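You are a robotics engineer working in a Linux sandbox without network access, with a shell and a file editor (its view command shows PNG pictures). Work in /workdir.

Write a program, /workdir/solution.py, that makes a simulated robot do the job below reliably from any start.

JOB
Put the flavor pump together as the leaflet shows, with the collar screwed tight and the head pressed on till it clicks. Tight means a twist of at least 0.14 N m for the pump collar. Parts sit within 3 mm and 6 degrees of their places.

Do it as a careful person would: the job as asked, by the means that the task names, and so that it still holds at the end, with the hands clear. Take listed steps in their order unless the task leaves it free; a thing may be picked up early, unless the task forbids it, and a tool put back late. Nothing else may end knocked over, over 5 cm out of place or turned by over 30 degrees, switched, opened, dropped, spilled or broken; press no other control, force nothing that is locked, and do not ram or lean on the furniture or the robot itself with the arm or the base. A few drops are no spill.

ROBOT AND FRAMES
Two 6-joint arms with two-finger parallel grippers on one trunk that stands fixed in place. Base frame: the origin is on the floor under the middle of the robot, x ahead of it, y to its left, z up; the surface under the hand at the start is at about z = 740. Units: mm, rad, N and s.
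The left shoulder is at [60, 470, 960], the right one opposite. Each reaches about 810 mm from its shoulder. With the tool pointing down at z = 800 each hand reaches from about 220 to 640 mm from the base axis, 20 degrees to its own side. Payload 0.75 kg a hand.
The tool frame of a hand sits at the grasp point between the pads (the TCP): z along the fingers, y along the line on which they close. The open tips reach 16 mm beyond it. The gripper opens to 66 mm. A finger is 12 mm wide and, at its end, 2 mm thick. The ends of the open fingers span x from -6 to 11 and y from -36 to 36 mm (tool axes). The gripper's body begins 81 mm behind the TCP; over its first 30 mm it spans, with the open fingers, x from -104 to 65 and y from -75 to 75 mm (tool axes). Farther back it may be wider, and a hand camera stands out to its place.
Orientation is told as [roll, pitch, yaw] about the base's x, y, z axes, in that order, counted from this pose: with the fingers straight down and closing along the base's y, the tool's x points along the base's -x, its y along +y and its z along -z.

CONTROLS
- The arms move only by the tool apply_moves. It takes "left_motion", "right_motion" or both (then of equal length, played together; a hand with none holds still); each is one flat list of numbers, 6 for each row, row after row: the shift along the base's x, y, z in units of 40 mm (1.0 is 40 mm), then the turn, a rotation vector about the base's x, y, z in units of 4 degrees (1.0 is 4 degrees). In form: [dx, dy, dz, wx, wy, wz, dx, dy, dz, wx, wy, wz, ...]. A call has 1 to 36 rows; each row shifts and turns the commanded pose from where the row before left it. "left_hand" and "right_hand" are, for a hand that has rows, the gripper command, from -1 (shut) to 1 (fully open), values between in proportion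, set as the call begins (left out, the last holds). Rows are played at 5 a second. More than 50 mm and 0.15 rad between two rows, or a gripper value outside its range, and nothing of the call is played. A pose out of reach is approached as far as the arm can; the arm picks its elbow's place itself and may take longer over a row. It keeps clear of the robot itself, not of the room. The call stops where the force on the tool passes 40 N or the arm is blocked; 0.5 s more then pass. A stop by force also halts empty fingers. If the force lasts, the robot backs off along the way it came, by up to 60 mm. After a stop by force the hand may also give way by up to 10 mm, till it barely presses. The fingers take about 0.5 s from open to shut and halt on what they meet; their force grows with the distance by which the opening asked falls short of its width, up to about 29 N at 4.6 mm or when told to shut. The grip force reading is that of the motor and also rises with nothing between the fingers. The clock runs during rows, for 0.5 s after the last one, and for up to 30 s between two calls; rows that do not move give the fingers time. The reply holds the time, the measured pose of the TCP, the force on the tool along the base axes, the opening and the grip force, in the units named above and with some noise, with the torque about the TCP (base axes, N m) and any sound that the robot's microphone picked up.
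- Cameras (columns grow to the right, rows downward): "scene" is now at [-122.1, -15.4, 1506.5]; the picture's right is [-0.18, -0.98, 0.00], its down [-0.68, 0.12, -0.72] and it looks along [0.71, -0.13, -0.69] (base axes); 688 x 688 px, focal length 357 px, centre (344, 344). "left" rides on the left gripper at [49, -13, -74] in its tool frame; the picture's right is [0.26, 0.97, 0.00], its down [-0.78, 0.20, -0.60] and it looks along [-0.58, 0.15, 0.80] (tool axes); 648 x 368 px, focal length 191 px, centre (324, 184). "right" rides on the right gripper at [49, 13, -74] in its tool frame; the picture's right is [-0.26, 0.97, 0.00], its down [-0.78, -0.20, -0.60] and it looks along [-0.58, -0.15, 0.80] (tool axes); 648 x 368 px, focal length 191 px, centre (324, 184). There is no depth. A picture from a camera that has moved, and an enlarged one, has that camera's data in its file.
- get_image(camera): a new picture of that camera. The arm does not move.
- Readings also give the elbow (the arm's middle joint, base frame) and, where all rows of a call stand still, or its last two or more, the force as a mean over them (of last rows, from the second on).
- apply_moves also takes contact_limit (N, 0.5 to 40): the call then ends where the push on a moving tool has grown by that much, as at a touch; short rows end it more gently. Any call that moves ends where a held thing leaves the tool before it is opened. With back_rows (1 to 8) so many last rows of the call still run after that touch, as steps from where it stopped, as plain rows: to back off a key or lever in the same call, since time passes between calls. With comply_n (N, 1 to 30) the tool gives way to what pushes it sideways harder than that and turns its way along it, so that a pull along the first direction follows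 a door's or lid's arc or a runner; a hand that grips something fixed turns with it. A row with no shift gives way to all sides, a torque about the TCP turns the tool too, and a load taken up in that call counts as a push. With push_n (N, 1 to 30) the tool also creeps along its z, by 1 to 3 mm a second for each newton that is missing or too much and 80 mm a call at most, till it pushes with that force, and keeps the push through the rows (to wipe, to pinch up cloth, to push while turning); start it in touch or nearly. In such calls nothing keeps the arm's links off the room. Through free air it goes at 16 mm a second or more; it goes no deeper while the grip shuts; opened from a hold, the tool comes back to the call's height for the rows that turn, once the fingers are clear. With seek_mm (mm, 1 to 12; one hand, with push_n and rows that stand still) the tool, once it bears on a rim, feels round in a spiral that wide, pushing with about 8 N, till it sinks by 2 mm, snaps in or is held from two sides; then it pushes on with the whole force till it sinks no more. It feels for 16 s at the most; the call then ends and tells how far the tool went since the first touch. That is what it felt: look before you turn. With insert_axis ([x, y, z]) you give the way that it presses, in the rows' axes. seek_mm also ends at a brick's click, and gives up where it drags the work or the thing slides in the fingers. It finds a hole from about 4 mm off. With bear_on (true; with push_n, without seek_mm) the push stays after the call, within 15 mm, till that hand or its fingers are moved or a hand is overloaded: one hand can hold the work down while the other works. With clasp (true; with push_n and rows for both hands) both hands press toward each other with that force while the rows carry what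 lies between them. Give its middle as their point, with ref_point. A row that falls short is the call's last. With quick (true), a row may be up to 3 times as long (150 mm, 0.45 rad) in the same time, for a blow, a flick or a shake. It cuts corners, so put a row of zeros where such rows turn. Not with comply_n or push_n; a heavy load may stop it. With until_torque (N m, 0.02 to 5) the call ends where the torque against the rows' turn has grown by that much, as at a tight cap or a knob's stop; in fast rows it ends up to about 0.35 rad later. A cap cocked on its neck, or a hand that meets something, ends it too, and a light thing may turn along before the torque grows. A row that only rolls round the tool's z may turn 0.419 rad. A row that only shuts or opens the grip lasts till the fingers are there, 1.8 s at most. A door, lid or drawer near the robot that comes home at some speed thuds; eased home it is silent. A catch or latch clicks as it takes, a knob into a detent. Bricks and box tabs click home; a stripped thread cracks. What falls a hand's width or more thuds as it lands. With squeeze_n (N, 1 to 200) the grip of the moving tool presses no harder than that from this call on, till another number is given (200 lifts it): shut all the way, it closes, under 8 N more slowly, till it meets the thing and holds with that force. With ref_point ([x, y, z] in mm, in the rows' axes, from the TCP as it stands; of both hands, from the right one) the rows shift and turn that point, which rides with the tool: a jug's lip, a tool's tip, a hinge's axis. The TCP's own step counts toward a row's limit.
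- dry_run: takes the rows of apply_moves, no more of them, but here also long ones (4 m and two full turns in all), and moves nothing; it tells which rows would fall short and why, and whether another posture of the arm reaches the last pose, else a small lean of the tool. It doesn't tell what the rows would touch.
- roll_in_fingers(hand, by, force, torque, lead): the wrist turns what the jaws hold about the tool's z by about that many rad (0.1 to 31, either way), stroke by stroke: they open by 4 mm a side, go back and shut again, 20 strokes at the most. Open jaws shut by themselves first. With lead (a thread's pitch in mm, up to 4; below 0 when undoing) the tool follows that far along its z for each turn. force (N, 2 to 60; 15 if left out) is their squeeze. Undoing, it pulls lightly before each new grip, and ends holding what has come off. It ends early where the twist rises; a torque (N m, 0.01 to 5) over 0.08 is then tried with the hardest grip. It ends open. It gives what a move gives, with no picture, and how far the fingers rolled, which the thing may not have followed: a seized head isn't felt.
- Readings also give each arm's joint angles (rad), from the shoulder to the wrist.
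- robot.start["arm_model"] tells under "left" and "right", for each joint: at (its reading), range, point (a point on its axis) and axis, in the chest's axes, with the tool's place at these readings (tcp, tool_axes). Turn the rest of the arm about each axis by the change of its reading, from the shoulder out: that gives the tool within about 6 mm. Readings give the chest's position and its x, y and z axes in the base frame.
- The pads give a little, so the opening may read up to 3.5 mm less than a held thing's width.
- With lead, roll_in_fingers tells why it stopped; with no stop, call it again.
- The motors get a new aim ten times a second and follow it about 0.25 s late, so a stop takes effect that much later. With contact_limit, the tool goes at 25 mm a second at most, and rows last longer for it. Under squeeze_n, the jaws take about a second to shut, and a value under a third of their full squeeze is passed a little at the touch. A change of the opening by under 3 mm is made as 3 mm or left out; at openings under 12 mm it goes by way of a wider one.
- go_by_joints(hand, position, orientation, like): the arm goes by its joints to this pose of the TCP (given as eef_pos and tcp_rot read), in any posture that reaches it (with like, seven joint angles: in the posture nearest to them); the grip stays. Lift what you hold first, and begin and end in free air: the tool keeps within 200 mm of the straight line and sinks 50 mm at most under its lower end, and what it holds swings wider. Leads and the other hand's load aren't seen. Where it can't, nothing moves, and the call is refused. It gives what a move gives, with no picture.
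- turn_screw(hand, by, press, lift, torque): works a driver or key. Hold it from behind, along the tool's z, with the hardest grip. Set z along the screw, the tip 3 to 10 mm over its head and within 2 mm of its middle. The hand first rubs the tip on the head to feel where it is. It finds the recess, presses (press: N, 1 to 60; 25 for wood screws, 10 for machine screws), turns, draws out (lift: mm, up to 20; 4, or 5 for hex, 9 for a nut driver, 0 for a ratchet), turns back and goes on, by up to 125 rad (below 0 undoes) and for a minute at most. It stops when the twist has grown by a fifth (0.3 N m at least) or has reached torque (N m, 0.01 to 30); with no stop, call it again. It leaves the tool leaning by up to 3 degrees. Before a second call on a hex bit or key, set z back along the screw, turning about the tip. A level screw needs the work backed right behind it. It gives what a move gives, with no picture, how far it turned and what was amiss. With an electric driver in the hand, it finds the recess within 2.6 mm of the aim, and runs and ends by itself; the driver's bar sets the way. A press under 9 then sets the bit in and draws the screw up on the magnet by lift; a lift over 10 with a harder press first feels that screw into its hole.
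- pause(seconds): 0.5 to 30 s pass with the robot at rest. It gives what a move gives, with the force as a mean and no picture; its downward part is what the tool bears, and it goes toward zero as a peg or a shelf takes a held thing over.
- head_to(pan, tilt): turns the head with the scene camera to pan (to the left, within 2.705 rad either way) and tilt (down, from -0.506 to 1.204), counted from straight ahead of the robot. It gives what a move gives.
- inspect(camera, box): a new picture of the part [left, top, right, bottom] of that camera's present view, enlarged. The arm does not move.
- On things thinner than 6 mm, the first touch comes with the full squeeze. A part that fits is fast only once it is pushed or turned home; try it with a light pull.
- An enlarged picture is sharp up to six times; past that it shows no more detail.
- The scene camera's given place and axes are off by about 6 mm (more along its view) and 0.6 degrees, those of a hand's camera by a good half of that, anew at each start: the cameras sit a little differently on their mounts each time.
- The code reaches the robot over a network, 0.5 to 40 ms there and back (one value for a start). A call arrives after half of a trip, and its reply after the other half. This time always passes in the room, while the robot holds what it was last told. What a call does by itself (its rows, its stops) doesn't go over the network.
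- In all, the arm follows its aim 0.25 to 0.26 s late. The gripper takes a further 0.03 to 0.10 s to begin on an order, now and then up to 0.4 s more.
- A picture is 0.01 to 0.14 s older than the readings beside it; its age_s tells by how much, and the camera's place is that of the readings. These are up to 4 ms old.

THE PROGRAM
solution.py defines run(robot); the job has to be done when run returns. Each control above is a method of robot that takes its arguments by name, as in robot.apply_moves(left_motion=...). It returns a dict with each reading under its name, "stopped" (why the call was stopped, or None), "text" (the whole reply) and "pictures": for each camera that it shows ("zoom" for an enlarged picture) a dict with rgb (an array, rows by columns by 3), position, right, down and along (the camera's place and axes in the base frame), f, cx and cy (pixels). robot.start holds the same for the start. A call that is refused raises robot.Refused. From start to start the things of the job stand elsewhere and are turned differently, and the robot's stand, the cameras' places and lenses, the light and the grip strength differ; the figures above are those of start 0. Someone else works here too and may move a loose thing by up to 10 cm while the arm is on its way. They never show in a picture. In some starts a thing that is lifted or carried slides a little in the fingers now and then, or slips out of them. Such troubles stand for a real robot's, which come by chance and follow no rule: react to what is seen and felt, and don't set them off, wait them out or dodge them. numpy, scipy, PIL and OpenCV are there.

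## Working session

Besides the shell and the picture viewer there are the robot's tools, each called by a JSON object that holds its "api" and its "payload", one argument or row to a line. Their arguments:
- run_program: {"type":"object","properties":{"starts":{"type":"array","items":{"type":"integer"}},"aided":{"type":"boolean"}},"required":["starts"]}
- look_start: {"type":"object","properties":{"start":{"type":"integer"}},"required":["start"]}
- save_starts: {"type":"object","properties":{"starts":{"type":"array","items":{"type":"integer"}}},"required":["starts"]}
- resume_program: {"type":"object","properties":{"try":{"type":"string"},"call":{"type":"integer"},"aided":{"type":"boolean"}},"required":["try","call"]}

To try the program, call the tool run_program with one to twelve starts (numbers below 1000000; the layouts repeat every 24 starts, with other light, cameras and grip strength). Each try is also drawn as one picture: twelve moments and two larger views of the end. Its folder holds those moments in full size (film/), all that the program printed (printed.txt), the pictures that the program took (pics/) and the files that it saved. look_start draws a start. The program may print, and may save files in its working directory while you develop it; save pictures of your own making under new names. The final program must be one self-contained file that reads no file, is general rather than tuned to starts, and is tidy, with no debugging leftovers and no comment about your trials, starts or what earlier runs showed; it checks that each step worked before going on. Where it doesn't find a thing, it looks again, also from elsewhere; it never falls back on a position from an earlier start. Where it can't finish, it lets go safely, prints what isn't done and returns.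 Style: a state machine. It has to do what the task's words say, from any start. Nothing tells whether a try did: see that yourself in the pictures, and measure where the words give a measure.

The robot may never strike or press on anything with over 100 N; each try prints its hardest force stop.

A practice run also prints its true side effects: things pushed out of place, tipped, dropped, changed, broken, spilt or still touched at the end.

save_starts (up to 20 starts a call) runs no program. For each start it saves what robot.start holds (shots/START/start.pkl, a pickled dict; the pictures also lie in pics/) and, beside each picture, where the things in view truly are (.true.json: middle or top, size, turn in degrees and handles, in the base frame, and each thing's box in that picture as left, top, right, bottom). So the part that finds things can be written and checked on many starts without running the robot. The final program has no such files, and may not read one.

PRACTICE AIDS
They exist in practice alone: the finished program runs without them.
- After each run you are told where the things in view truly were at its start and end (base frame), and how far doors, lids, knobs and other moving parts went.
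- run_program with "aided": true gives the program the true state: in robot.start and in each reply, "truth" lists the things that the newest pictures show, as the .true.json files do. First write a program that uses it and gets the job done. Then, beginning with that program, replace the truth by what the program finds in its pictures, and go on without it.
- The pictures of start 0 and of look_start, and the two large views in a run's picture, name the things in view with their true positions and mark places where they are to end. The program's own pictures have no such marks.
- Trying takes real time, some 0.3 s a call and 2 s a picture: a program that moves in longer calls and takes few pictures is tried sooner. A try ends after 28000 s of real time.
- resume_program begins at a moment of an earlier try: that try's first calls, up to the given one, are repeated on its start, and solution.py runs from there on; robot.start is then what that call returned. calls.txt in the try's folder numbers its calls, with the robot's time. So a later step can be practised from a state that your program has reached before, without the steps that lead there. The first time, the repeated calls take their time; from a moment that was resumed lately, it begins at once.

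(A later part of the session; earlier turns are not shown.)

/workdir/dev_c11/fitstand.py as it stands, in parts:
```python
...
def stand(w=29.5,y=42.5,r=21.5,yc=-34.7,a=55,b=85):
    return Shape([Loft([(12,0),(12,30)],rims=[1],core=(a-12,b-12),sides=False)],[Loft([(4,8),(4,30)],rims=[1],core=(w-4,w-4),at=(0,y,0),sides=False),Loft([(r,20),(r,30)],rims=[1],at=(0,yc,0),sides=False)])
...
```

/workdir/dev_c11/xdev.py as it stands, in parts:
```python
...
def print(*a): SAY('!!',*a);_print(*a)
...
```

View /workdir/runs/048_start22/film.png

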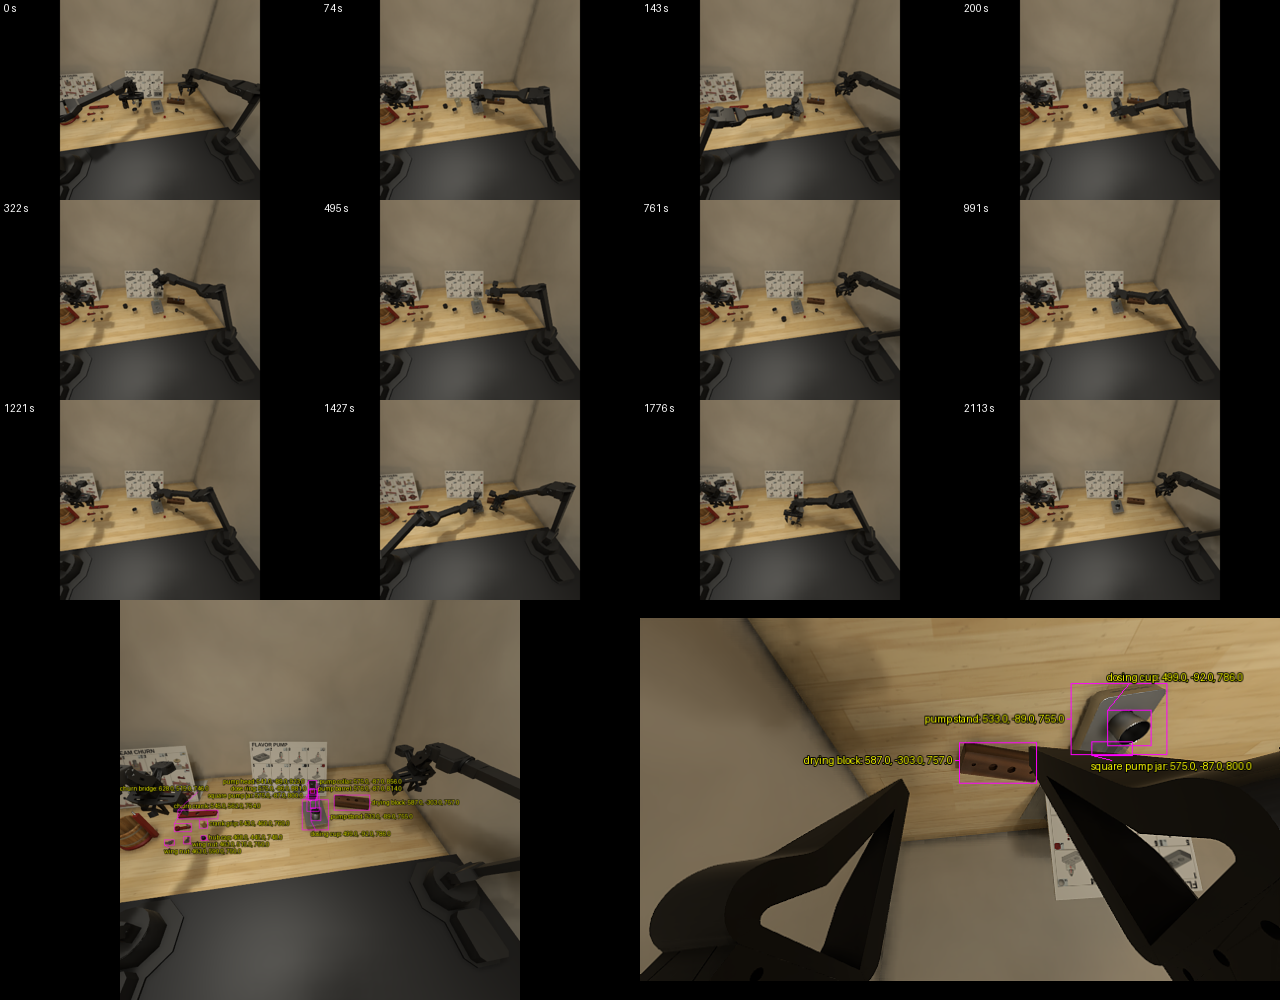

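```bash
cd /workdir; grep -n "isn't where it should be" solution.py; ls runs/048_start22/pics | wc -l; ls runs/048_start22/pics | tail -8; grep -n "class Job" solution.py; sed -n '/^class Job/,$p' solution.py | head -330
```

```text
2023:                raise Setback(f"the {thing.name} isn't where it should be")
382
974_zoom.json
974_zoom.png
975_zoom.json
975_zoom.png
980_zoom.json
980_zoom.png
983_zoom.json
983_zoom.png
1874:class Job:
class Job:
    """The state machine: each state is a method that returns the next state, or raises a Setback."""

    def __init__(self, robot):
        cell = self.cell = Cell(robot)
        self.steps = [
            Step("jar into the square pocket", cell.jar, (0, 42.5, 8), cell.stand, 30, 25, 12),
            Step("barrel into the jar", cell.barrel, (0, 42.5, 19.5), cell.jar, 105, 63, 11, tip=34),
            Step("ball into the barrel", cell.ball, (0, 42.5, 57), cell.barrel, 110, 1, -2),
            Step("spring into the barrel", cell.spring, (0, 42.5, 71), cell.barrel, 110, 16, 7),
            Step("plunger into the barrel", cell.plunger, (0, 42.5, 109), cell.barrel, 110, 30, 12),
            Step("collar screwed on", cell.collar, (0, 42.5, 99), cell.plunger, 74, 55, 40, tip=31, sight=36),
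            Step("dose ring onto the stem", cell.ring, (0, 42.5, 133), cell.plunger, 74, 52, 15),
            Step("cup into the round pocket", cell.cup, (0, -34.7, 20), cell.stand, 30, 14, 6),
            Step("head pressed on", cell.head, (0, 42.5, 169.5), cell.plunger, 74, 20, 2)]
        self.calibrated = self.tight = self.clicked = False
        self.setbacks, self.failed, self.spot = 0, [], None

    def run(self, state=State.CALIBRATE):
        for count in range(MOST_STATES + 1):
            if state is State.END:
                break
            try:
                state = getattr(self, state.name.lower())() if count < MOST_STATES else self.give_up()
            except Exception as trouble:
                state = State.RECOVER if self.bears(trouble) else State.GIVE_UP

    def bears(self, setback):
        """Counts a setback; False once the step has had too many."""
        print(f"Setback: {setback}")
        self.setbacks += 1
        return self.setbacks <= MOST_SETBACKS

    @property
    def step(self):
        return self.steps[0]

    def mouth(self, up=0.0):
        """The upright frame of the step's mouth, turned like the stand."""
        step = self.step
        return pose(apply(step.target.pose, step.spot) + UP * up, about(2, yaw_of(self.cell.stand.pose)))

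    def tool_at(self, up, aside=(0, 0)):
        """The tool's pose that holds the part's tip that far above the mouth."""
        return shifted(self.mouth(up - self.step.tip), [*aside, 0]) @ inv(self.step.part.pose)

    def calibrate(self):
        self.cell.level()
        if self.cell.survey([self.cell.stand], [self.cell.stand]):
            raise Setback("the stand is nowhere to be seen")
        self.cell.calibrate()
        self.calibrated = True
        return State.SURVEY

    def survey(self):
        """Looks over the table, and goes on with the step from where its part is."""
        cell, part = self.cell, self.step.part
        for thing in cell.survey(cell.loose(), [cell.stand, part, part.base]):
            if thing is not part:
                raise Setback(f"the {thing.name} is nowhere to be seen")
        if cell.held():
            return State.INSERT if cell.held() is part and self.setbacks % 4 != 3 else State.SET_DOWN
        if part.pose is None or np.linalg.norm(part.pose[:3, 3] - apply(cell.stand.pose, self.step.seat)) < 12:
            return State.CHECK
        return State.PICK

    def clearing(self):
        """A plan to take away a loose part that is so near to the step's part that it is in the fingers' way."""
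        cell, part = self.cell, self.step.part
        others = [thing for thing in cell.loose() if thing.grips and thing is not part and thing.pose is not None]
        gaps = {thing: thing.shape.distance(apply(inv(thing.pose), part.skin())).min() for thing in others}
        plans = (Planner(cell.arms, thing, cell.obstacles(thing), self.failed).away_from(part.middle())
                 for thing in sorted(others, key=gaps.get) if gaps[thing] < 40)
        return next(filter(None, plans), None)

    def pick(self):
        """Plans the carry and takes the step's part, or first a part that is in its way."""
        cell, step = self.cell, self.step
        goal = self.mouth(-step.tip - step.depth)
        planner = Planner(cell.arms, step.part, cell.obstacles(step.part), self.failed)
        plan = planner.first_leg(goal, step.depth + step.tip + 10)
        if plan is None and planner.fallen:
            plan = planner.righting()
        if plan is None or plan.cost > AWKWARD:
            plan = self.clearing() or plan
        if plan is None and step.part.base is None and self.bears(f"no grip reaches the {step.part.name}"):
            return State.RAKE
        if plan is None:
            raise Setback(f"no hand can take the {step.part.name} to its place")
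        on_stem = plan.part is cell.head and cell.head.base is cell.plunger
        self.failed.append((plan.arm, plan.part.pose @ plan.take))
        cell.take(plan)
        self.failed.pop()
        if on_stem:
            return State.PRESS
        plan.arm.slide(cell.lifted(plan.arm, shifted(plan.arm.tool(), UP * 40), 10))
        self.spot = None if plan.goal is goal else plan.goal
        return State.INSERT if self.spot is None else State.SET_DOWN

    def rake(self):
        """Pushes a part that no grip reaches over the table, with the fingers shut; it is then looked for anew."""
        cell, part = self.cell, self.step.part
        arm, start, stroke = plan_rake(cell.arms, part, cell.obstacles(part))
        cell.rest(cell.other(arm))
        arm.grip(0)
        cell.travel(arm, shifted(start, UP * 50))
        arm.settle(shifted(start, UP * 40), RAKE.point, 1.5, 4)
        if arm.sink(start, RAKE.point, force=3.5) > 8:
            raise Setback(f"the fingers didn't get down behind the {part.name}")
        part.pose = shifted(part.pose, stroke * 0.8)
        arm.slide(shifted(start, stroke), contact_limit=12)
        arm.slide(shifted(start, stroke * 0.8))
        arm.slide(shifted(start, stroke * 0.8 + UP * 60))
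        part.lose()
        return State.SURVEY

    def set_down(self):
        """Puts the held part on the table, to be taken anew."""
        cell, part = self.cell, self.cell.held()
        arm, spot, self.spot = part.holder, cell.parking(part) if self.spot is None else self.spot, None
        cell.suit(part, spot)
        cell.travel(arm, cell.lifted(arm, shifted(spot, UP * 30) @ inv(part.pose), 12))
        doubt, guesses = cell.in_hand(part, wide=True)
        place, shares = cell.refine([cell.shoot(arm, part.skin(), 1.5)], {part: doubt}, arm, guesses)[part]
        if part.shows(shares[0], expected=False):
            part.pose = place
        middle = apply(part.pose, part.shape.middle)
        arm.slide(shifted(spot, UP * 15) @ inv(part.pose), contact_limit=12)
        arm.settle(shifted(spot, UP * 10) @ inv(part.pose), middle, 2, 3)
        arm.sink(shifted(spot, UP * -10) @ inv(part.pose), middle, force=3.5)
        cell.let_go(arm, part.grip.opening)
        part.pose = shifted(spot, (part.pose - spot)[:3, 3] * [1, 1, 0])
        if not stands(spot):
            part.lose()
        return State.SURVEY

    def align(self, arms, wide):
        """Finds the held part and the target together, from the given hands."""
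        cell, step = self.cell, self.step
        part, target = step.part, step.target
        reach = 32 if wide else 20
        ends = np.vstack([apply(self.mouth(), box((-reach, reach), (-reach, reach), (-22, 0))),
                          apply(part.place(), box((-14, 14), (-14, 14), (0, 20 + step.tip * (part is cell.barrel))))])
        target.pivot = pose(step.spot)
        doubt, guesses = cell.in_hand(part, wide)
        spreads = {part: doubt, target: [4, 4, 3, 0.01, 0.01, 0.04] if wide else [1.8, 1.8, 1.5, 0.01, 0.01, 0.005]}
        found = cell.refine([cell.shoot(arm, ends, 1.1) for arm in arms], spreads, part.holder, guesses)
        for thing, (_, shares) in found.items():
            if thing is not cell.ball and not thing.shows(np.nan_to_num(shares).max(), thing is target or not wide):
                raise Setback(f"the {thing.name} isn't where it should be")
        part.pose = found[part][0]
        cell.note(target, found[target][0])

    def insert(self):
        """Lines the held part up over its mouth and lowers it, trying a little aside where it meets the rim."""
        cell, step = self.cell, self.step
        part, arm = step.part, step.part.holder
        if not np.isfinite(cell.suit(part, self.mouth(-step.tip - step.depth))):
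            return State.SET_DOWN
        cell.travel(arm, self.tool_at(step.tip + HOVER))
        eyes = [arm]
        if cell.watch(cell.other(arm), self.mouth()[:3, 3], self.tool_at(0)):
            eyes.append(cell.other(arm))
        self.align(eyes, wide=True)
        for aside in ASIDES:
            arm.slide(self.tool_at(step.sight + 3), contact_limit=12)
            arm.settle(self.tool_at(step.sight), apply(part.pose, UP * step.tip), 0.8, 2.0)
            self.align(eyes, wide=False)
            tip = apply(part.pose, UP * step.tip)
            if step.sight > 10:
                arm.slide(self.tool_at(6), contact_limit=12)
            arm.settle(self.tool_at(4, aside), tip, 0.5, 2.0)
            depth = step.depth - arm.sink(self.tool_at(-step.depth, aside), tip, steer=8)
            if depth > step.enough and cell.holds(part):
                break
            arm.slide(shifted(arm.tool(), UP * (depth + step.sight + 3)))
        else:
            raise Setback(f"the {part.name} doesn't go in")
        if part is cell.head:
            return State.PRESS
        cell.let_go(arm, min(part.grip.opening + 2, 66))
        part.base = step.target
        return State.CHECK

    def press(self):
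        """Turns the head on the stem till its spout points to the cup, and presses it on."""
        cell, head = self.cell, self.cell.head
        arm, foot = head.holder, head.pose[:3, 3]
        level = self.tool_at(arm.miss(self.tool_at(0), foot)[2] * -1)
        if np.abs(arm.miss(level, foot)[3:]).max() > 0.04:
            arm.slide(level)
        if not self.clicked:
            self.clicked = arm.bear_down(self.tool_at(-self.step.depth - 5), foot, HARDEST_PRESS)
        arm.relax()
        cell.let_go(arm, 55)
        head.base = self.step.target
        return State.CHECK

    def seating(self, seat):
        """Looks at the step's part from both hands: its pose in the room, or None if it isn't at about its seat."""
        cell, part, stand = self.cell, self.step.part, self.cell.stand
        middle = apply(stand.pose @ seat, part.shape.middle)
        eyes = [arm for arm in cell.arms if cell.watch(arm, middle, cell.other(arm).tool())] or cell.arms
        part.pose = stand.pose @ seat
        points = np.vstack([part.skin(), apply(stand.pose, box((-55, 55), (-20, 85), (30,)))])
        part.pivot, stand.pivot = pose(part.shape.middle), pose([0, 42.5, 30])
        spreads = {part: [2.5, 2.5, 6, 0.03, 0.03, 0.08 if part is cell.head else 0.015],
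                   stand: [3, 3, 1.5, 0.005, 0.005, 0.04]}
        found = cell.refine([cell.shoot(arm, points) for arm in eyes], spreads, eyes[0])
        if not stand.shows(np.nan_to_num(found[stand][1]).max()):
            raise Setback("the stand isn't where it was")
        cell.note(stand, upright(found[stand][0]))
        place, shares = found[part]
        return stand.pose @ inv(found[stand][0]) @ place if part.shows(np.nanmean(shares)) else None

    def check(self):
        """Sees whether the step's part sits in its place, and goes on to the next step if it does."""
        cell, step = self.cell, self.step
        part, loose = step.part, step.part is cell.collar and not self.tight
        seat = pose(step.seat + UP * THREAD_LENGTH * loose)
        if part in (cell.ball, cell.spring):
            place = cell.stand.pose @ seat if cell.in_barrel(part) else None
        else:
            place = self.seating(seat)
        if place is None:
            part.lose()
            raise Setback(f"the {part.name} isn't in its place")
        part.pose, part.base = place, step.target
        off = between(seat, inv(cell.stand.pose) @ part.pose)
        off[5] = wrap(off[5], part.symmetry) if part.symmetry else 0
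        sits = np.hypot(*off[:2]) < 5 and off[2] < 3 and np.abs(off[3:]).max() < 0.085
        if not sits or part is cell.head and not self.clicked and self.setbacks < 2:
            if not self.bears(f"the {part.name} doesn't sit right"):
                return State.GIVE_UP
            if part is not cell.collar or loose:
                return State.PICK
            self.tight, loose = False, True
        part.pose = upright(part.pose)
        if loose:
            return State.SCREW
        self.steps.pop(0)
        self.setbacks, self.failed = 0, []
        return State.SURVEY if self.steps else State.FINISH

    def screw(self):
        """Turns the collar by swinging the hand round it, stroke by stroke, till it resists."""
        cell, collar, grip = self.cell, self.cell.collar, THREAD_GRIP
        obstacles = cell.obstacles(collar, cell.plunger, cell.barrel)
        arm, tilt, (first, last) = plan_swing(cell.arms, collar, grip, obstacles)

        def tool(spin, down=0.0):
            return shifted(collar.pose @ grip.tool(spin, tilt), -UP * down)

        def swing(start, end, down, speed):
            spins = np.linspace(start, end, int(abs(end - start) / 0.05) + 2)[1:]
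            path = [arm.solve(tool(spin, down)) for spin in spins]
            if any(q is None for q in path) or not arm.follow(path, speed):
                raise Setback("the hand was stopped at the collar")

        middle = (first + last) / 2
        cell.approach(collar, arm, grip.tool(middle, tilt))
        arm.slide(tool(middle), contact_limit=12)
        swing(middle, first, 0, 0.7)
        marks = np.linspace(first, last, int((first - last) / 0.1) + 2)
        twists, turned = [], 0.0
        while not self.tight:
            if turned > 2 * np.pi * (THREAD_LENGTH / THREAD_PITCH + 1.2):
                raise Setback("the collar doesn't get tight")
            if len(twists) % 3 == 2:
                cell.study(collar, arm, 1.5)
            arm.settle(tool(first), grip.point, 1.0, 2.5, 8)
            if abs(arm.grip(0, squeeze_n=grip.squeeze) - grip.width) > 4.5:
                raise Setback("the fingers missed the collar")
            idle, stroke = np.median(twists, axis=0) if twists else np.full(len(marks) - 1, 0.07), []
            for start, end, usual in zip(marks, marks[1:], idle):
                swing(start, end, 2.5, 0.9)
                stroke.append(arm.reading("torque")[2])
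                self.tight = stroke[-1] - usual > TIGHT
                if self.tight:
                    break
            arm.grip(58)
            twists.append(stroke)
            turned += first - end
            collar.pose = shifted(collar.pose, -UP * THREAD_PITCH * (first - end) / (2 * np.pi))
            swing(end, middle if self.tight else first, 0, 1.2)
        cell.let_go(arm, 66)
        return State.CHECK

    def recover(self):
        """Frees the hands and notes a part that is lost."""
        cell = self.cell
        for arm in cell.arms:
            arm.anchor()
            part = cell.load(arm)
            if part and not cell.holds(part):
                part.lose()
            if cell.load(arm) is None and arm.gap() < 60:
                arm.grip(min(arm.gap() + 16, 66))
            if cell.room(arm, arm.tool()) < 30:
                arm.slide(cell.lifted(arm, shifted(arm.tool(), UP * 30), 15))
        if not self.calibrated:
            return State.CALIBRATE
        return State.SURVEY if self.steps else State.FINISH

    def finish(self):
        self.cell.rest(*self.cell.arms)
        print("The pump is put together.")
        return State.END

    def give_up(self):
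        """Puts down what is held, on a free spot or else right below, takes the hands away and says what is left."""
        cell = self.cell
        with suppress(Exception):
            self.recover()
        for arm in cell.arms:
            with suppress(Exception):
                if cell.load(arm):
                    self.set_down()
            with suppress(Exception):
                if cell.load(arm):
                    cell.lower(arm)
                cell.rest(arm)
        print("Not done: " + ("; ".join(step.words for step in self.steps) or "hands taken back to rest"))
        return State.END


def run(robot):
    Job(robot).run()
```

```bash
cd /workdir; cat dev/mont.py; for s in 20 22; do echo "== $s"; ls runs/048_start$s/pics | grep png | tr '\n' ' ' | sed 's/.png//g' | fold -w 4000; echo; done; sed -n '960,1290p' runs/048_start22/calls.txt | awk '{printf "%s:%s:%s ", $1, int($2), substr($4,1,5)} END {print ""}' | fold -w 4000
```

```text
import sys,glob,os
from PIL import Image,ImageDraw
def mont(files,cols,w,out='/tmp/m.png',gamma=None):
    ims=[Image.open(f).convert('RGB') for f in files]
    ims=[im.resize((w,int(im.height*w/im.width)),Image.LANCZOS) for im in ims]
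    if gamma: ims=[im.point(lambda v:255*(v/255)**gamma) for im in ims]
    rows=[ims[i:i+cols] for i in range(0,len(ims),cols)]
    H=sum(max(i.height for i in r) for r in rows)
    W=Image.new('RGB',(cols*w,H));y=0;k=0
    for r in rows:
        for j,im in enumerate(r):
            W.paste(im,(j*w,y));ImageDraw.Draw(W).text((j*w+3,y+3),os.path.basename(files[k]),fill=(255,255,0));k+=1
        y+=max(i.height for i in r)
    W.save(out)
if __name__=='__main__':
    g=float(os.environ['G']) if 'G' in os.environ else None
    mont(sys.argv[3:],int(sys.argv[1]),int(sys.argv[2]),os.environ.get('O','/tmp/m.png'),g)
== 20
000_left 000_right 000_scene 006_zoom 007_zoom 008_zoom 009_zoom 011_zoom 012_zoom 015_left 017_left 020_left 023_left 028_right 030_right 033_right 036_right 038_zoom 040_zoom 041_zoom 042_zoom 043_zoom 044_zoom 049_zoom 052_zoom 088_left 1004_zoom 1005_zoom 1024_zoom 1025_zoom 1028_zoom 1029_zoom 1030_zoom 1034_right 1037_right 103_zoom 104_zoom 105_zoom 1066_zoom 1067_zoom 1073_zoom 1074_zoom 1075_zoom 1080_zoom 1081_zoom 1087_zoom 1088_zoom 1089_zoom 1094_zoom 1095_zoom 1102_zoom 1103_zoom 1104_zoom 1109_right 110_zoom 1125_zoom 1126_zoom 1127_zoom 1132_right 1135_right 113_zoom 1169_zoom 1170_zoom 1174_zoom 1175_zoom 1208_zoom 1209_zoom 144_zoom 145_zoom 150_zoom 151_zoom 175_zoom 176_zoom 180_zoom 181_zoom 182_zoom 186_right 187_zoom 190_zoom 223_right 224_zoom 232_zoom 233_zoom 279_zoom 280_zoom 283_zoom 284_zoom 285_zoom 290_zoom 291_zoom 294_zoom 325_zoom 326_zoom 331_zoom 332_zoom 346_zoom 349_zoom 350_zoom 351_zoom 354_zoom 355_zoom 358_zoom 389_zoom 390_zoom 393_zoom 394_zoom 417_zoom 420_zoom 421_zoom 422_zoom 426_right 427_zoom 430_zoom 460_zoom 461_zoom 465_zoom 466_zoom 490_zoom 491_zoom 494_zoom 495_zoom 496_zoom 500_zoom 503_zoom 533_zoom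 545_zoom 546_zoom 547_zoom 552_zoom 555_zoom 576_zoom 577_zoom 580_zoom 581_zoom 611_zoom 612_zoom 617_zoom 620_zoom 657_zoom 706_zoom 757_zoom 806_zoom 854_zoom 875_zoom 876_zoom 879_zoom 880_zoom 881_zoom 886_zoom 889_zoom 912_zoom 913_zoom 924_zoom 925_zoom 954_zoom 955_zoom 958_zoom 959_zoom 960_zoom 964_zoom 967_zoom 998_zoom 999_zoom 
== 22
000_left 000_right 000_scene 006_zoom 007_zoom 008_zoom 009_zoom 011_zoom 012_zoom 015_left 017_left 020_left 023_left 028_right 030_right 033_right 036_right 038_zoom 040_zoom 041_zoom 042_zoom 043_zoom 044_zoom 049_zoom 052_zoom 082_left 099_zoom 1003_zoom 1004_zoom 1008_zoom 1009_zoom 100_zoom 101_zoom 1027_zoom 1028_zoom 1031_zoom 1032_zoom 1033_zoom 1037_zoom 1040_right 1058_zoom 1059_zoom 1065_zoom 1066_zoom 1067_zoom 106_zoom 1072_zoom 1073_zoom 1079_zoom 1080_zoom 1081_zoom 1086_zoom 1087_zoom 1093_zoom 1094_zoom 1095_zoom 109_zoom 1101_right 1112_zoom 1113_zoom 1114_zoom 1119_right 1122_right 1144_zoom 1145_zoom 1146_zoom 1150_zoom 1154_zoom 1157_zoom 1161_zoom 1164_zoom 1167_zoom 1172_zoom 1175_zoom 1195_zoom 1207_zoom 1208_zoom 1209_zoom 1213_zoom 1216_zoom 1219_zoom 1224_zoom 1227_zoom 1230_zoom 1234_zoom 1237_zoom 1253_left 1265_zoom 1266_zoom 1267_zoom 1273_zoom 1276_right 1310_zoom 1311_zoom 1315_zoom 1316_zoom 1351_zoom 1352_zoom 147_zoom 148_zoom 155_zoom 156_zoom 188_zoom 189_zoom 193_zoom 194_zoom 195_zoom 200_zoom 201_zoom 204_zoom 236_zoom 237_zoom 243_zoom 244_zoom 281_zoom 282_zoom 285_zoom 286_zoom 287_zoom 291_zoom 292_zoom 296_zoom 326_zoom 327_zoom 331_zoom 332_zoom 361_zoom 364_zoom 365_zoom 366_zoom 370_zoom 371_zoom 374_zoom 407_zoom 408_zoom 412_zoom 413_zoom 442_zoom 445_zoom 446_zoom 447_zoom 450_right 451_zoom 454_zoom 486_zoom 487_zoom 491_zoom 492_zoom 517_zoom 518_zoom 521_zoom 522_zoom 523_zoom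 527_zoom 530_zoom 560_zoom 573_zoom 574_zoom 575_zoom 580_zoom 583_zoom 614_zoom 615_zoom 619_zoom 620_zoom 655_zoom 656_zoom 661_zoom 664_zoom 702_zoom 753_zoom 805_zoom 860_zoom 893_zoom 894_zoom 897_zoom 898_zoom 899_zoom 904_zoom 908_zoom 925_zoom 926_zoom 933_zoom 934_zoom 969_zoom 970_zoom 973_zoom 974_zoom 975_zoom 980_zoom 983_zoom 
960:1436:apply 961:1437:apply 962:1438:apply 963:1440:apply 964:1442:apply 965:1445:apply 966:1447:apply 967:1448:apply 968:1449:apply 969:1449:inspe 970:1449:inspe 971:1456:apply 972:1463:apply 973:1463:inspe 974:1463:inspe 975:1463:inspe 976:1471:apply 977:1472:apply 978:1473:apply 979:1473:inspe 980:1475:apply 981:1475:apply 982:1475:get_i 983:1477:apply 984:1478:apply 985:1479:apply 986:1480:apply 987:1481:apply 988:1482:apply 989:1483:apply 990:1484:apply 991:1485:apply 992:1486:apply 993:1488:apply 994:1490:apply 995:1498:apply 996:1502:apply 997:1503:apply 998:1504:apply 999:1504:inspe 1000:1504:inspe 1001:1508:go_by 1002:1509:go_by 1003:1511:apply 1004:1515:apply 1005:1520:apply 1006:1520:inspe 1007:1520:inspe 1008:1521:inspe 1009:1526:apply 1010:1531:apply 1011:1531:apply 1012:1532:apply 1013:1532:inspe 1014:1532:inspe 1015:1536:go_by 1016:1537:go_by 1017:1539:apply 1018:1543:apply 1019:1548:apply 1020:1548:inspe 1021:1549:inspe 1022:1549:inspe 1023:1554:apply 1024:1559:apply 1025:1559:apply 1026:1560:apply 1027:1560:inspe 1028:1560:inspe 1029:1564:go_by 1030:1565:go_by 1031:1567:apply 1032:1571:apply 1033:1577:apply 1034:1577:inspe 1035:1577:inspe 1036:1577:inspe 1037:1585:apply 1038:1586:apply 1039:1587:apply 1040:1588:apply 1041:1588:get_i 1042:1596:apply 1043:1597:apply 1044:1598:apply 1045:1599:apply 1046:1600:apply 1047:1601:apply 1048:1602:apply 1049:1603:apply 1050:1605:apply 1051:1612:apply 1052:1612:inspe 1053:1612:inspe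 1054:1612:inspe 1055:1621:apply 1056:1622:apply 1057:1623:apply 1058:1625:apply 1059:1625:get_i 1060:1626:apply 1061:1627:apply 1062:1627:get_i 1063:1629:apply 1064:1630:apply 1065:1631:apply 1066:1632:apply 1067:1633:apply 1068:1634:apply 1069:1635:apply 1070:1636:apply 1071:1637:apply 1072:1638:apply 1073:1639:apply 1074:1640:apply 1075:1641:apply 1076:1643:apply 1077:1645:apply 1078:1646:go_by 1079:1646:go_by 1080:1647:go_by 1081:1649:apply 1082:1657:apply 1083:1658:apply 1084:1658:inspe 1085:1658:inspe 1086:1658:inspe 1087:1665:apply 1088:1666:apply 1089:1668:apply 1090:1668:inspe 1091:1674:apply 1092:1675:apply 1093:1675:inspe 1094:1682:apply 1095:1683:apply 1096:1683:inspe 1097:1721:apply 1098:1723:apply 1099:1724:apply 1100:1724:inspe 1101:1730:apply 1102:1731:apply 1103:1731:inspe 1104:1737:apply 1105:1738:apply 1106:1738:inspe 1107:1776:apply 1108:1777:apply 1109:1778:apply 1110:1778:inspe 1111:1779:apply 1112:1780:apply 1113:1780:inspe 1114:1782:apply 1115:1783:apply 1116:1784:apply 1117:1786:apply 1118:1787:apply 1119:1788:apply 1120:1789:apply 1121:1790:apply 1122:1791:apply 1123:1791:apply 1124:1792:apply 1125:1793:apply 1126:1794:apply 1127:1795:apply 1128:1797:apply 1129:1799:apply 1130:1807:apply 1131:1808:apply 1132:1809:apply 1133:1809:inspe 1134:1812:apply 1135:1813:apply 1136:1814:apply 1137:1815:apply 1138:1816:apply 1139:1817:apply 1140:1818:apply 1141:1820:apply 1142:1822:apply 1143:1830:apply 1144:1832:apply 1145:1832:inspe 1146:1832:inspe 1147:1832:inspe 1148:1838:apply 1149:1839:apply 1150:1840:apply 1151:1840:inspe 1152:1847:apply 1153:1848:apply 1154:1848:inspe 1155:1855:apply 1156:1855:apply 1157:1856:inspe 1158:1893:apply 1159:1896:apply 1160:1896:apply 1161:1897:inspe 1162:1903:apply 1163:1904:apply 1164:1904:inspe 1165:1910:apply 1166:1911:apply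 1167:1911:inspe 1168:1949:apply 1169:1952:apply 1170:1953:apply 1171:1953:inspe 1172:1954:apply 1173:1955:apply 1174:1955:inspe 1175:1957:apply 1176:1958:apply 1177:1959:apply 1178:1961:apply 1179:1961:apply 1180:1962:apply 1181:1963:apply 1182:1964:apply 1183:1965:apply 1184:1966:apply 1185:1968:apply 1186:1970:apply 1187:1977:apply 1188:1980:apply 1189:1981:apply 1190:1981:get_i 1191:1983:apply 1192:1984:apply 1193:1985:apply 1194:1986:apply 1195:1987:apply 1196:1988:apply 1197:1989:apply 1198:1991:apply 1199:1993:apply 1200:2000:apply 1201:2000:inspe 1202:2000:inspe 1203:2000:inspe 1204:2008:apply 1205:2010:apply 1206:2011:apply 1207:2013:apply 1208:2014:apply 1209:2014:inspe 1210:2015:apply 1211:2016:apply 1212:201
6:get_i 1213:2018:apply 1214:2019:apply 1215:2020:apply 1216:2021:apply 1217:2022:apply 1218:2022:apply 1219:2023:apply 1220:2024:apply 1221:2025:apply 1222:2026:apply 1223:2027:apply 1224:2028:apply 1225:2029:apply 1226:2030:apply 1227:2031:apply 1228:2032:apply 1229:2033:apply 1230:2034:apply 1231:2035:apply 1232:2036:apply 1233:2037:apply 1234:2038:apply 1235:2039:apply 1236:2040:apply 1237:2041:apply 1238:2042:apply 1239:2043:apply 1240:2046:apply 1241:2052:apply 1242:2056:apply 1243:2057:apply 1244:2059:apply 1245:2060:apply 1246:2060:inspe 1247:2060:inspe 1248:2065:apply 1249:2066:apply 1250:2067:apply 1251:2067:inspe 1252:2067:inspe 1253:2068:apply 1254:2069:apply 1255:2070:apply 1256:2071:apply 1257:2072:apply 1258:2073:apply 1259:2074:apply 1260:2075:apply 1261:2076:apply 1262:2077:apply 1263:2078:apply 1264:2079:apply 1265:2080:apply 1266:2080:apply 1267:2081:apply 1268:2082:apply 1269:2083:apply 1270:2084:apply 1271:2085:apply 1272:2086:apply 1273:2087:apply 1274:2088:apply 1275:2089:apply 1276:2090:apply 1277:2091:apply 1278:2092:apply 1279:2093:apply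 1280:2094:apply 1281:2095:apply 1282:2097:apply 1283:2099:apply 1284:2101:apply 1285:2102:apply 1286:2104:apply 1287:2104:inspe 1288:2104:inspe 1289:2109:apply 1290:2112:apply 
```

```bash
cd /workdir/runs/048_start22/pics; G=0.7 python3 ../../../dev/mont.py 5 300 1031_zoom.png 1037_zoom.png 1040_right.png 1058_zoom.png 1059_zoom.png 1072_zoom.png 1073_zoom.png 1086_zoom.png 1087_zoom.png 1101_right.png 1112_zoom.png 1119_right.png 1122_right.png 1144_zoom.png 1145_zoom.png 1146_zoom.png 1150_zoom.png 1175_zoom.png 1195_zoom.png 1207_zoom.png 1253_left.png 1273_zoom.png 1310_zoom.png 1351_zoom.png 1352_zoom.png; cp /tmp/m.png /tmp/m22.png; cd ../../048_start20/pics;  G=0.7 python3 ../../../dev/mont.py 5 300 1028_zoom.png 1034_right.png 1037_right.png 1066_zoom.png 1067_zoom.png 1080_zoom.png 1081_zoom.png 1094_zoom.png 1095_zoom.png 1109_right.png 1125_zoom.png 1132_right.png 1135_right.png 1169_zoom.png 1170_zoom.png 1174_zoom.png 1175_zoom.png 1208_zoom.png 1209_zoom.png; cp /tmp/m.png /tmp/m20.png
```

```text
(no output)
```

View /tmp/m22.png

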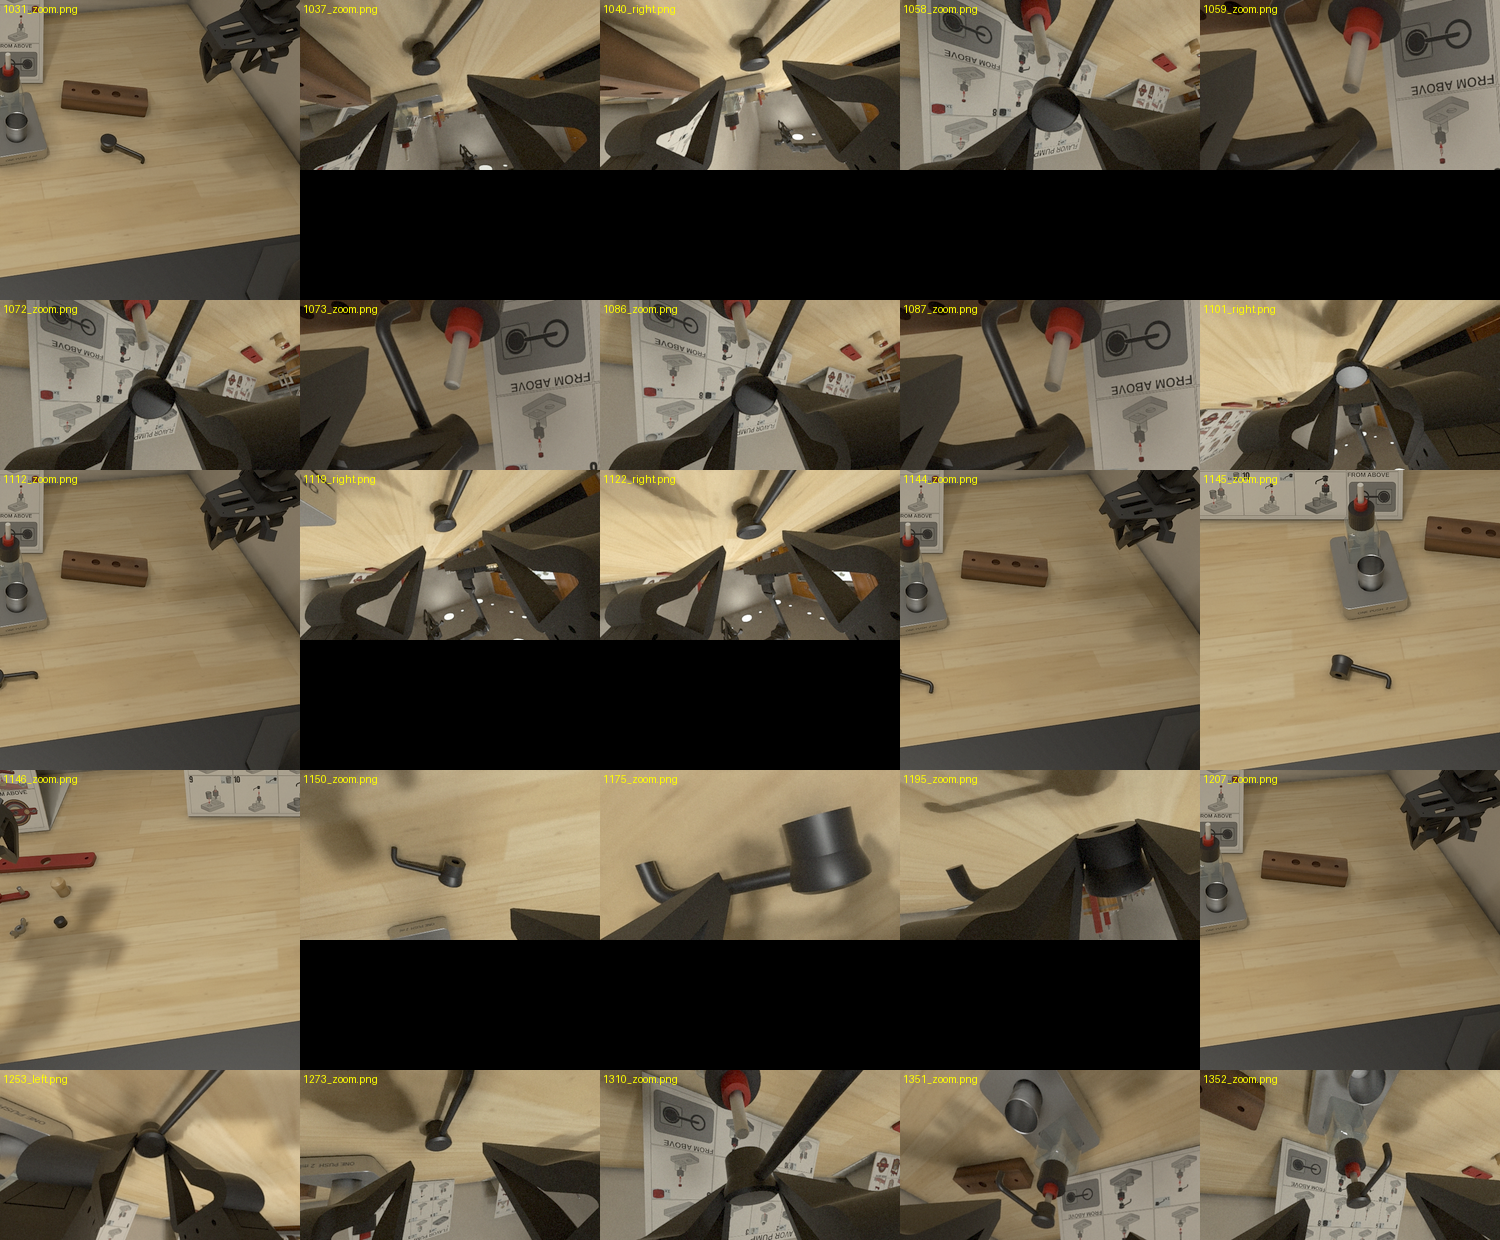

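View /tmp/m20.png

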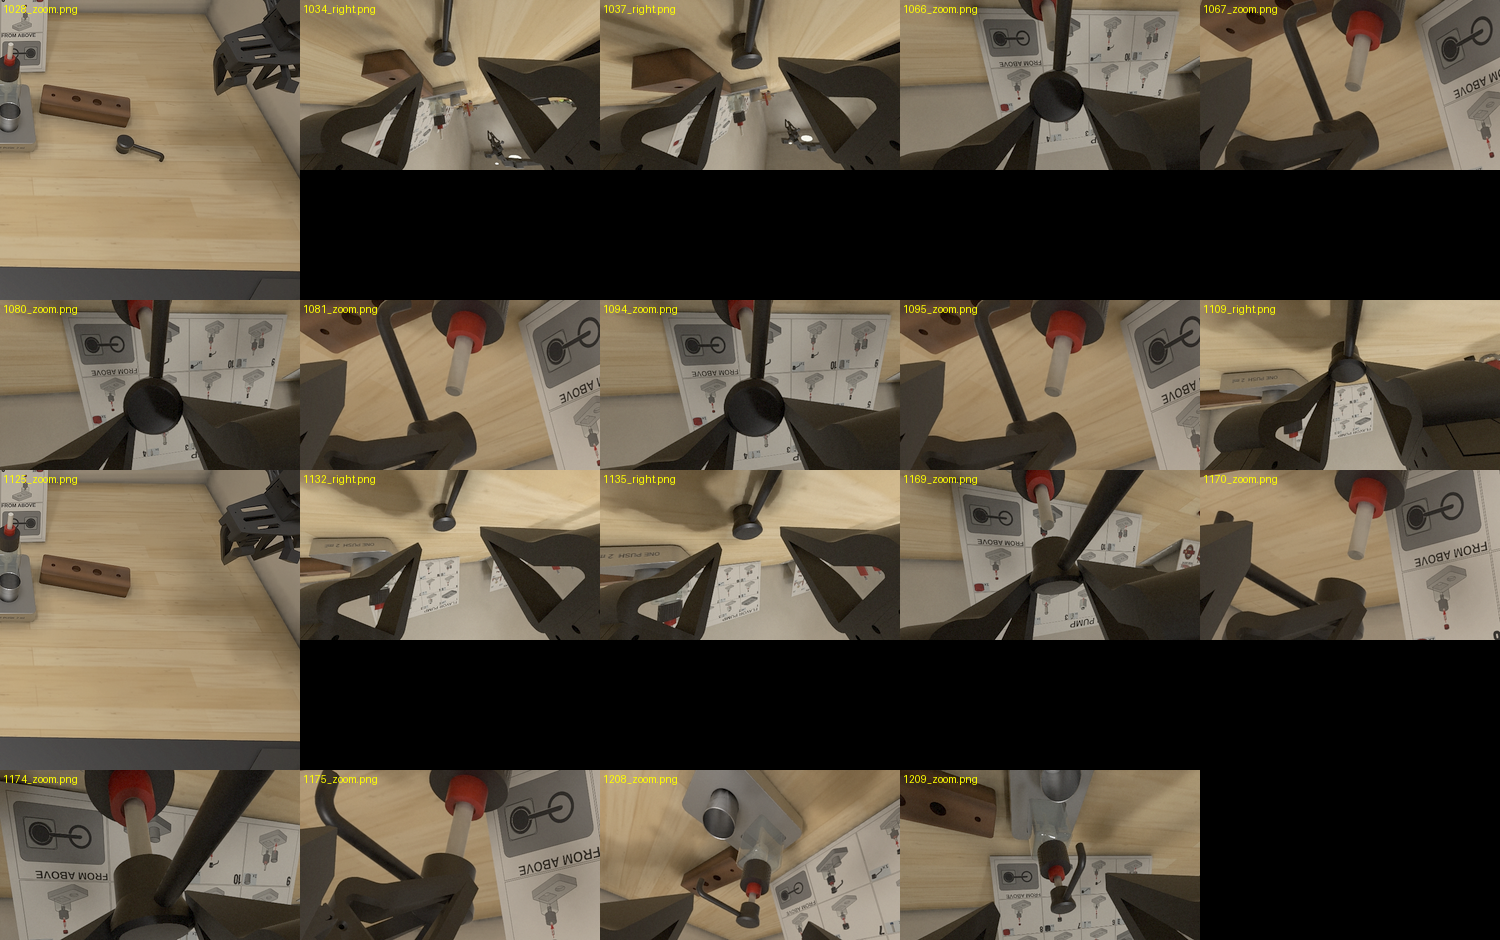

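```bash
cd /workdir; cat > /tmp/ends.py <<'E'
import numpy as np
# stand(x,y,yaw), jar(x,y,z,yaw), barrel, plunger, ring, cup, collar, head(x,y,z,yaw)
E={14:[(502,-38,-107),(542,-50,800,-108),(542,-50,814),(541,-50,886),(541,-50,880),(469,-28,786),(542,-50,856),(508,-40,921,-107)],
15:[(469,-55,-119),(507,-76,800,-120),(507,-75,814),(506,-75,886),(506,-75,880),(439,-38,786),(507,-76,856),(475,-58,921,-119)],
16:[(492,-75,-92),(534,-76,800,-93),(534,-76,814),(533,-76,886),(534,-76,880),(457,-74,786),(534,-76,856),(500,-75,922,-92)],
17:[(549,-55,-75),(590,-44,800,-75),(590,-43,814),(588,-44,886),(589,-44,880),(516,-65,786),(590,-44,856),(555,-54,921,-73)],
18:[(546,-65,-69),(585,-50,800,19),(585,-51,814),(584,-51,886),(584,-51,880),(513,-78,786),(585,-50,856),(551,-64,921,-69)],
19:[(479,-58,-95),(521,-62,800,-96),(520,-62,814),(520,-62,886),(521,-61,880),(444,-55,786),(521,-62,856),(487,-58,923,-95)],
20:[(544,-81,-89),(586,-81,800,179),(586,-81,814),(586,-80,886),(586,-80,880),(509,-82,786),(586,-81,856),(553,-81,922,-89)],
21:[(539,-81,-82),(580,-75,800,-83),(580,-75,814),(579,-75,886),(580,-74,880),(505,-86,786),(580,-75,856),(546,-80,922,-81)],
22:[(533,-89,-86),(575,-87,800,-88),(576,-87,814),(575,-87,886),(575,-86,881),(499,-92,786),(575,-87,856),(541,-89,923,-85)],
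23:[(547,-23,-116),(585,-42,800,-27),(585,-41,814),(585,-41,886),(585,-41,880),(516,-8,786),(586,-42,856),(555,-27,923,-115)]}
names='jar barrel plunger ring cup collar head'.split()
for s,e in E.items():
    x,y,a=e[0];c,n=np.cos(np.radians(a)),np.sin(np.radians(a));R=np.array([[c,n],[-n,c]])
    print(s,' '.join(f"{k}({(R@(np.array(p[:2])-[x,y]))[0]:.1f},{(R@(np.array(p[:2])-[x,y]))[1]:.1f},{p[2]})" for k,p in zip(names,e[1:])),'jar yaw',(e[1][3]-a+45)%90-45,'head yaw',e[7][3]-a)
E
python3 /tmp/ends.py
for s in 14 15 16 17 18 19 20 21 22 23; do ls runs/048_start$s/pics/*.png | sed 's/.*\///' | sort -n | tail -2 | sed "s|^|runs/048_start$s/pics/|"; done > /tmp/l.txt; G=0.7 O=/tmp/mend.png python3 dev/mont.py 4 400 $(cat /tmp/l.txt); sed -n '/def in_barrel/,/^    def /p' solution.py; sed -n '/def bear_down/,/^    def /p' solution.py; grep -n -B2 -A12 '"head"' solution.py | head -60
```

```text
14 jar(-0.2,41.8,800) barrel(-0.2,41.8,814) plunger(0.1,40.8,886) ring(0.1,40.8,880) cup(0.1,-34.5,786) collar(-0.2,41.8,856) head(0.2,6.3,921) jar yaw -1 head yaw 0
15 jar(-0.1,43.4,800) barrel(-0.9,42.9,814) plunger(-0.4,42.1,886) ring(-0.4,42.1,880) cup(-0.3,-34.5,786) collar(-0.1,43.4,856) head(-0.3,6.7,921) jar yaw -1 head yaw 0
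16 jar(-0.5,42.0,800) barrel(-0.5,42.0,814) plunger(-0.4,41.0,886) ring(-0.5,42.0,880) cup(0.2,-35.0,786) collar(-0.5,42.0,856) head(-0.3,8.0,922) jar yaw -1 head yaw 0
17 jar(-0.0,42.4,800) barrel(-1.0,42.7,814) plunger(-0.5,40.5,886) ring(-0.3,41.5,880) cup(1.1,-34.5,786) collar(-0.0,42.4,856) head(0.6,6.1,921) jar yaw 0 head yaw 2
18 jar(-0.0,41.8,800) barrel(0.9,41.4,814) plunger(0.5,40.5,886) ring(0.5,40.5,880) cup(0.3,-35.5,786) collar(-0.0,41.8,856) head(0.9,5.0,921) jar yaw -2 head yaw 0
19 jar(0.3,42.2,800) barrel(0.4,41.2,814) plunger(0.4,41.2,886) ring(-0.7,42.1,880) cup(0.1,-35.1,786) collar(0.3,42.2,856) head(-0.7,8.0,923) jar yaw -1 head yaw 0
20 jar(0.7,42.0,800) barrel(0.7,42.0,814) plunger(-0.3,42.0,886) ring(-0.3,42.0,880) cup(0.4,-35.0,786) collar(0.7,42.0,856) head(0.2,9.0,922) jar yaw -2 head yaw 0
21 jar(-0.2,41.4,800) barrel(-0.2,41.4,814) plunger(-0.4,40.4,886) ring(-1.2,41.6,880) cup(0.2,-34.4,786) collar(-0.2,41.4,856) head(-0.0,7.1,922) jar yaw -1 head yaw 1
22 jar(0.9,42.0,800) barrel(1.0,43.0,814) plunger(0.9,42.0,886) ring(-0.1,42.1,881) cup(0.6,-34.1,786) collar(0.9,42.0,856) head(0.6,8.0,923) jar yaw -2 head yaw 1
23 jar(0.4,42.5,800) barrel(-0.5,42.0,814) plunger(-0.5,42.0,886) ring(-0.5,42.0,880) cup(0.1,-34.4,786) collar(-0.0,43.4,856) head(0.1,8.9,923) jar yaw -1 head yaw 1
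    def in_barrel(self, part):
        """Looks down the barrel for the ball or the spring, whose steel stands out from its white."""
        barrel, mouth = self.barrel, UP * 110
        for arm in sorted(self.arms, key=lambda a: np.linalg.norm(a.kin.shoulder - barrel.pose[:3, 3])):
            self.rest(self.other(arm))
            if self.peer(arm, apply(barrel.pose, mouth)):
                break
        picture = self.shoot(arm, apply(barrel.pose, mouth + box((-22, 22), (-22, 22), (0,))))
        barrel.pivot = pose(mouth)
        place, shares = self.refine([picture], {barrel: [3, 3, 1.5, 0.01, 0.01, 1e-6]}, arm)[barrel]

        def brightness(rings):
            points = np.vstack([BALL.solids[0].rim(radius, z, 0.3 * radius)[0] for radius, z in rings])
            return picture.sample(picture.pixels(apply(inv(picture.pose) @ place, points))[None])[0, :, 0]

        rings = [(1, 44), (2.5, 44), (4, 44)] if part is self.ball else [(8, 60), (8, 70), (8, 80), (8, 88)]
        steel = np.mean(np.abs(brightness(rings) - np.median(brightness([(15, 97)]))) > 0.23)
        return barrel.shows(shares[0]) and steel > 0.3

    def level(self):
    def bear_down(self, goal, point, force):
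        """Presses straight down towards goal, with up to force; True once something has clicked."""
        for _ in range(45):
            miss = self.miss(goal, point)
            if miss[2] > 0 or self.push() > force:
                break
            aim = self.aim + self.joint_step(np.array([*miss[:2] * 0.6, -3.0, *miss[3:] * 0.4]), point)
            went_on = self.play([aim, aim])
            if any(sound in self.link.readings["text"] for sound in ("snap", "click")):
                return True
            if not went_on:
                break
        return False

    def relax(self):
1388-        standing, fallen = ["standing"], ["fallen"]
1389-        self.collar = Thing("collar", COLLAR, BLACK, [Grip(22, 45, 4), Grip(17, 45, 9, use=fallen)])
1390:        self.head = Thing("head", HEAD, BLACK, [Grip(24, 34, 4), Grip(5, 27.4, 12.5, use=["tipping"])], 2 * np.pi)
1391-        self.ring = Thing("dose ring", RING, RED, [Grip(8, 22, 12, low=True)], reversible=True)
1392-        self.jar = Thing("jar", JAR, CLEAR, [Grip(100, 36, 8, risk=25), Grip(55, 56, 4, use=fallen),
1393-                                             Grip(24, 56, 4, use=fallen, risk=8)], np.pi / 2, 0.3)
1394-        self.cup = Thing("cup", CUP, STEEL, [Grip(40, 46, 4, squeeze=10), Grip(26, 43.5, 6, squeeze=10, use=fallen)],
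1395-                         likeness=0.47)
1396-        self.barrel = Thing("barrel", BARREL, WHITE, [Grip(106.5, 25, 11), Grip(55, 25, 9, use=fallen)], likeness=0.35)
1397-        self.ball = Thing("ball", BALL, STEEL, [Grip(6, 12, 14.5, low=True, steepest=30)], likeness=0.3)
1398-        self.spring = Thing("spring", SPRING, STEEL, [Grip(30, 17.6, 6, use=standing),
1399-                                                      Grip(28, 17.6, 12, low=True, use=fallen)],
1400-                            likeness=0.2, reversible=True)
1401-        self.plunger = Thing("plunger", PLUNGER, WHITE, [Grip(52, 10, 5, use=standing), Grip(64, 10, 5, use=standing),
1402-                                                         Grip(50, 10, 13.5, low=True, use=fallen)])
```

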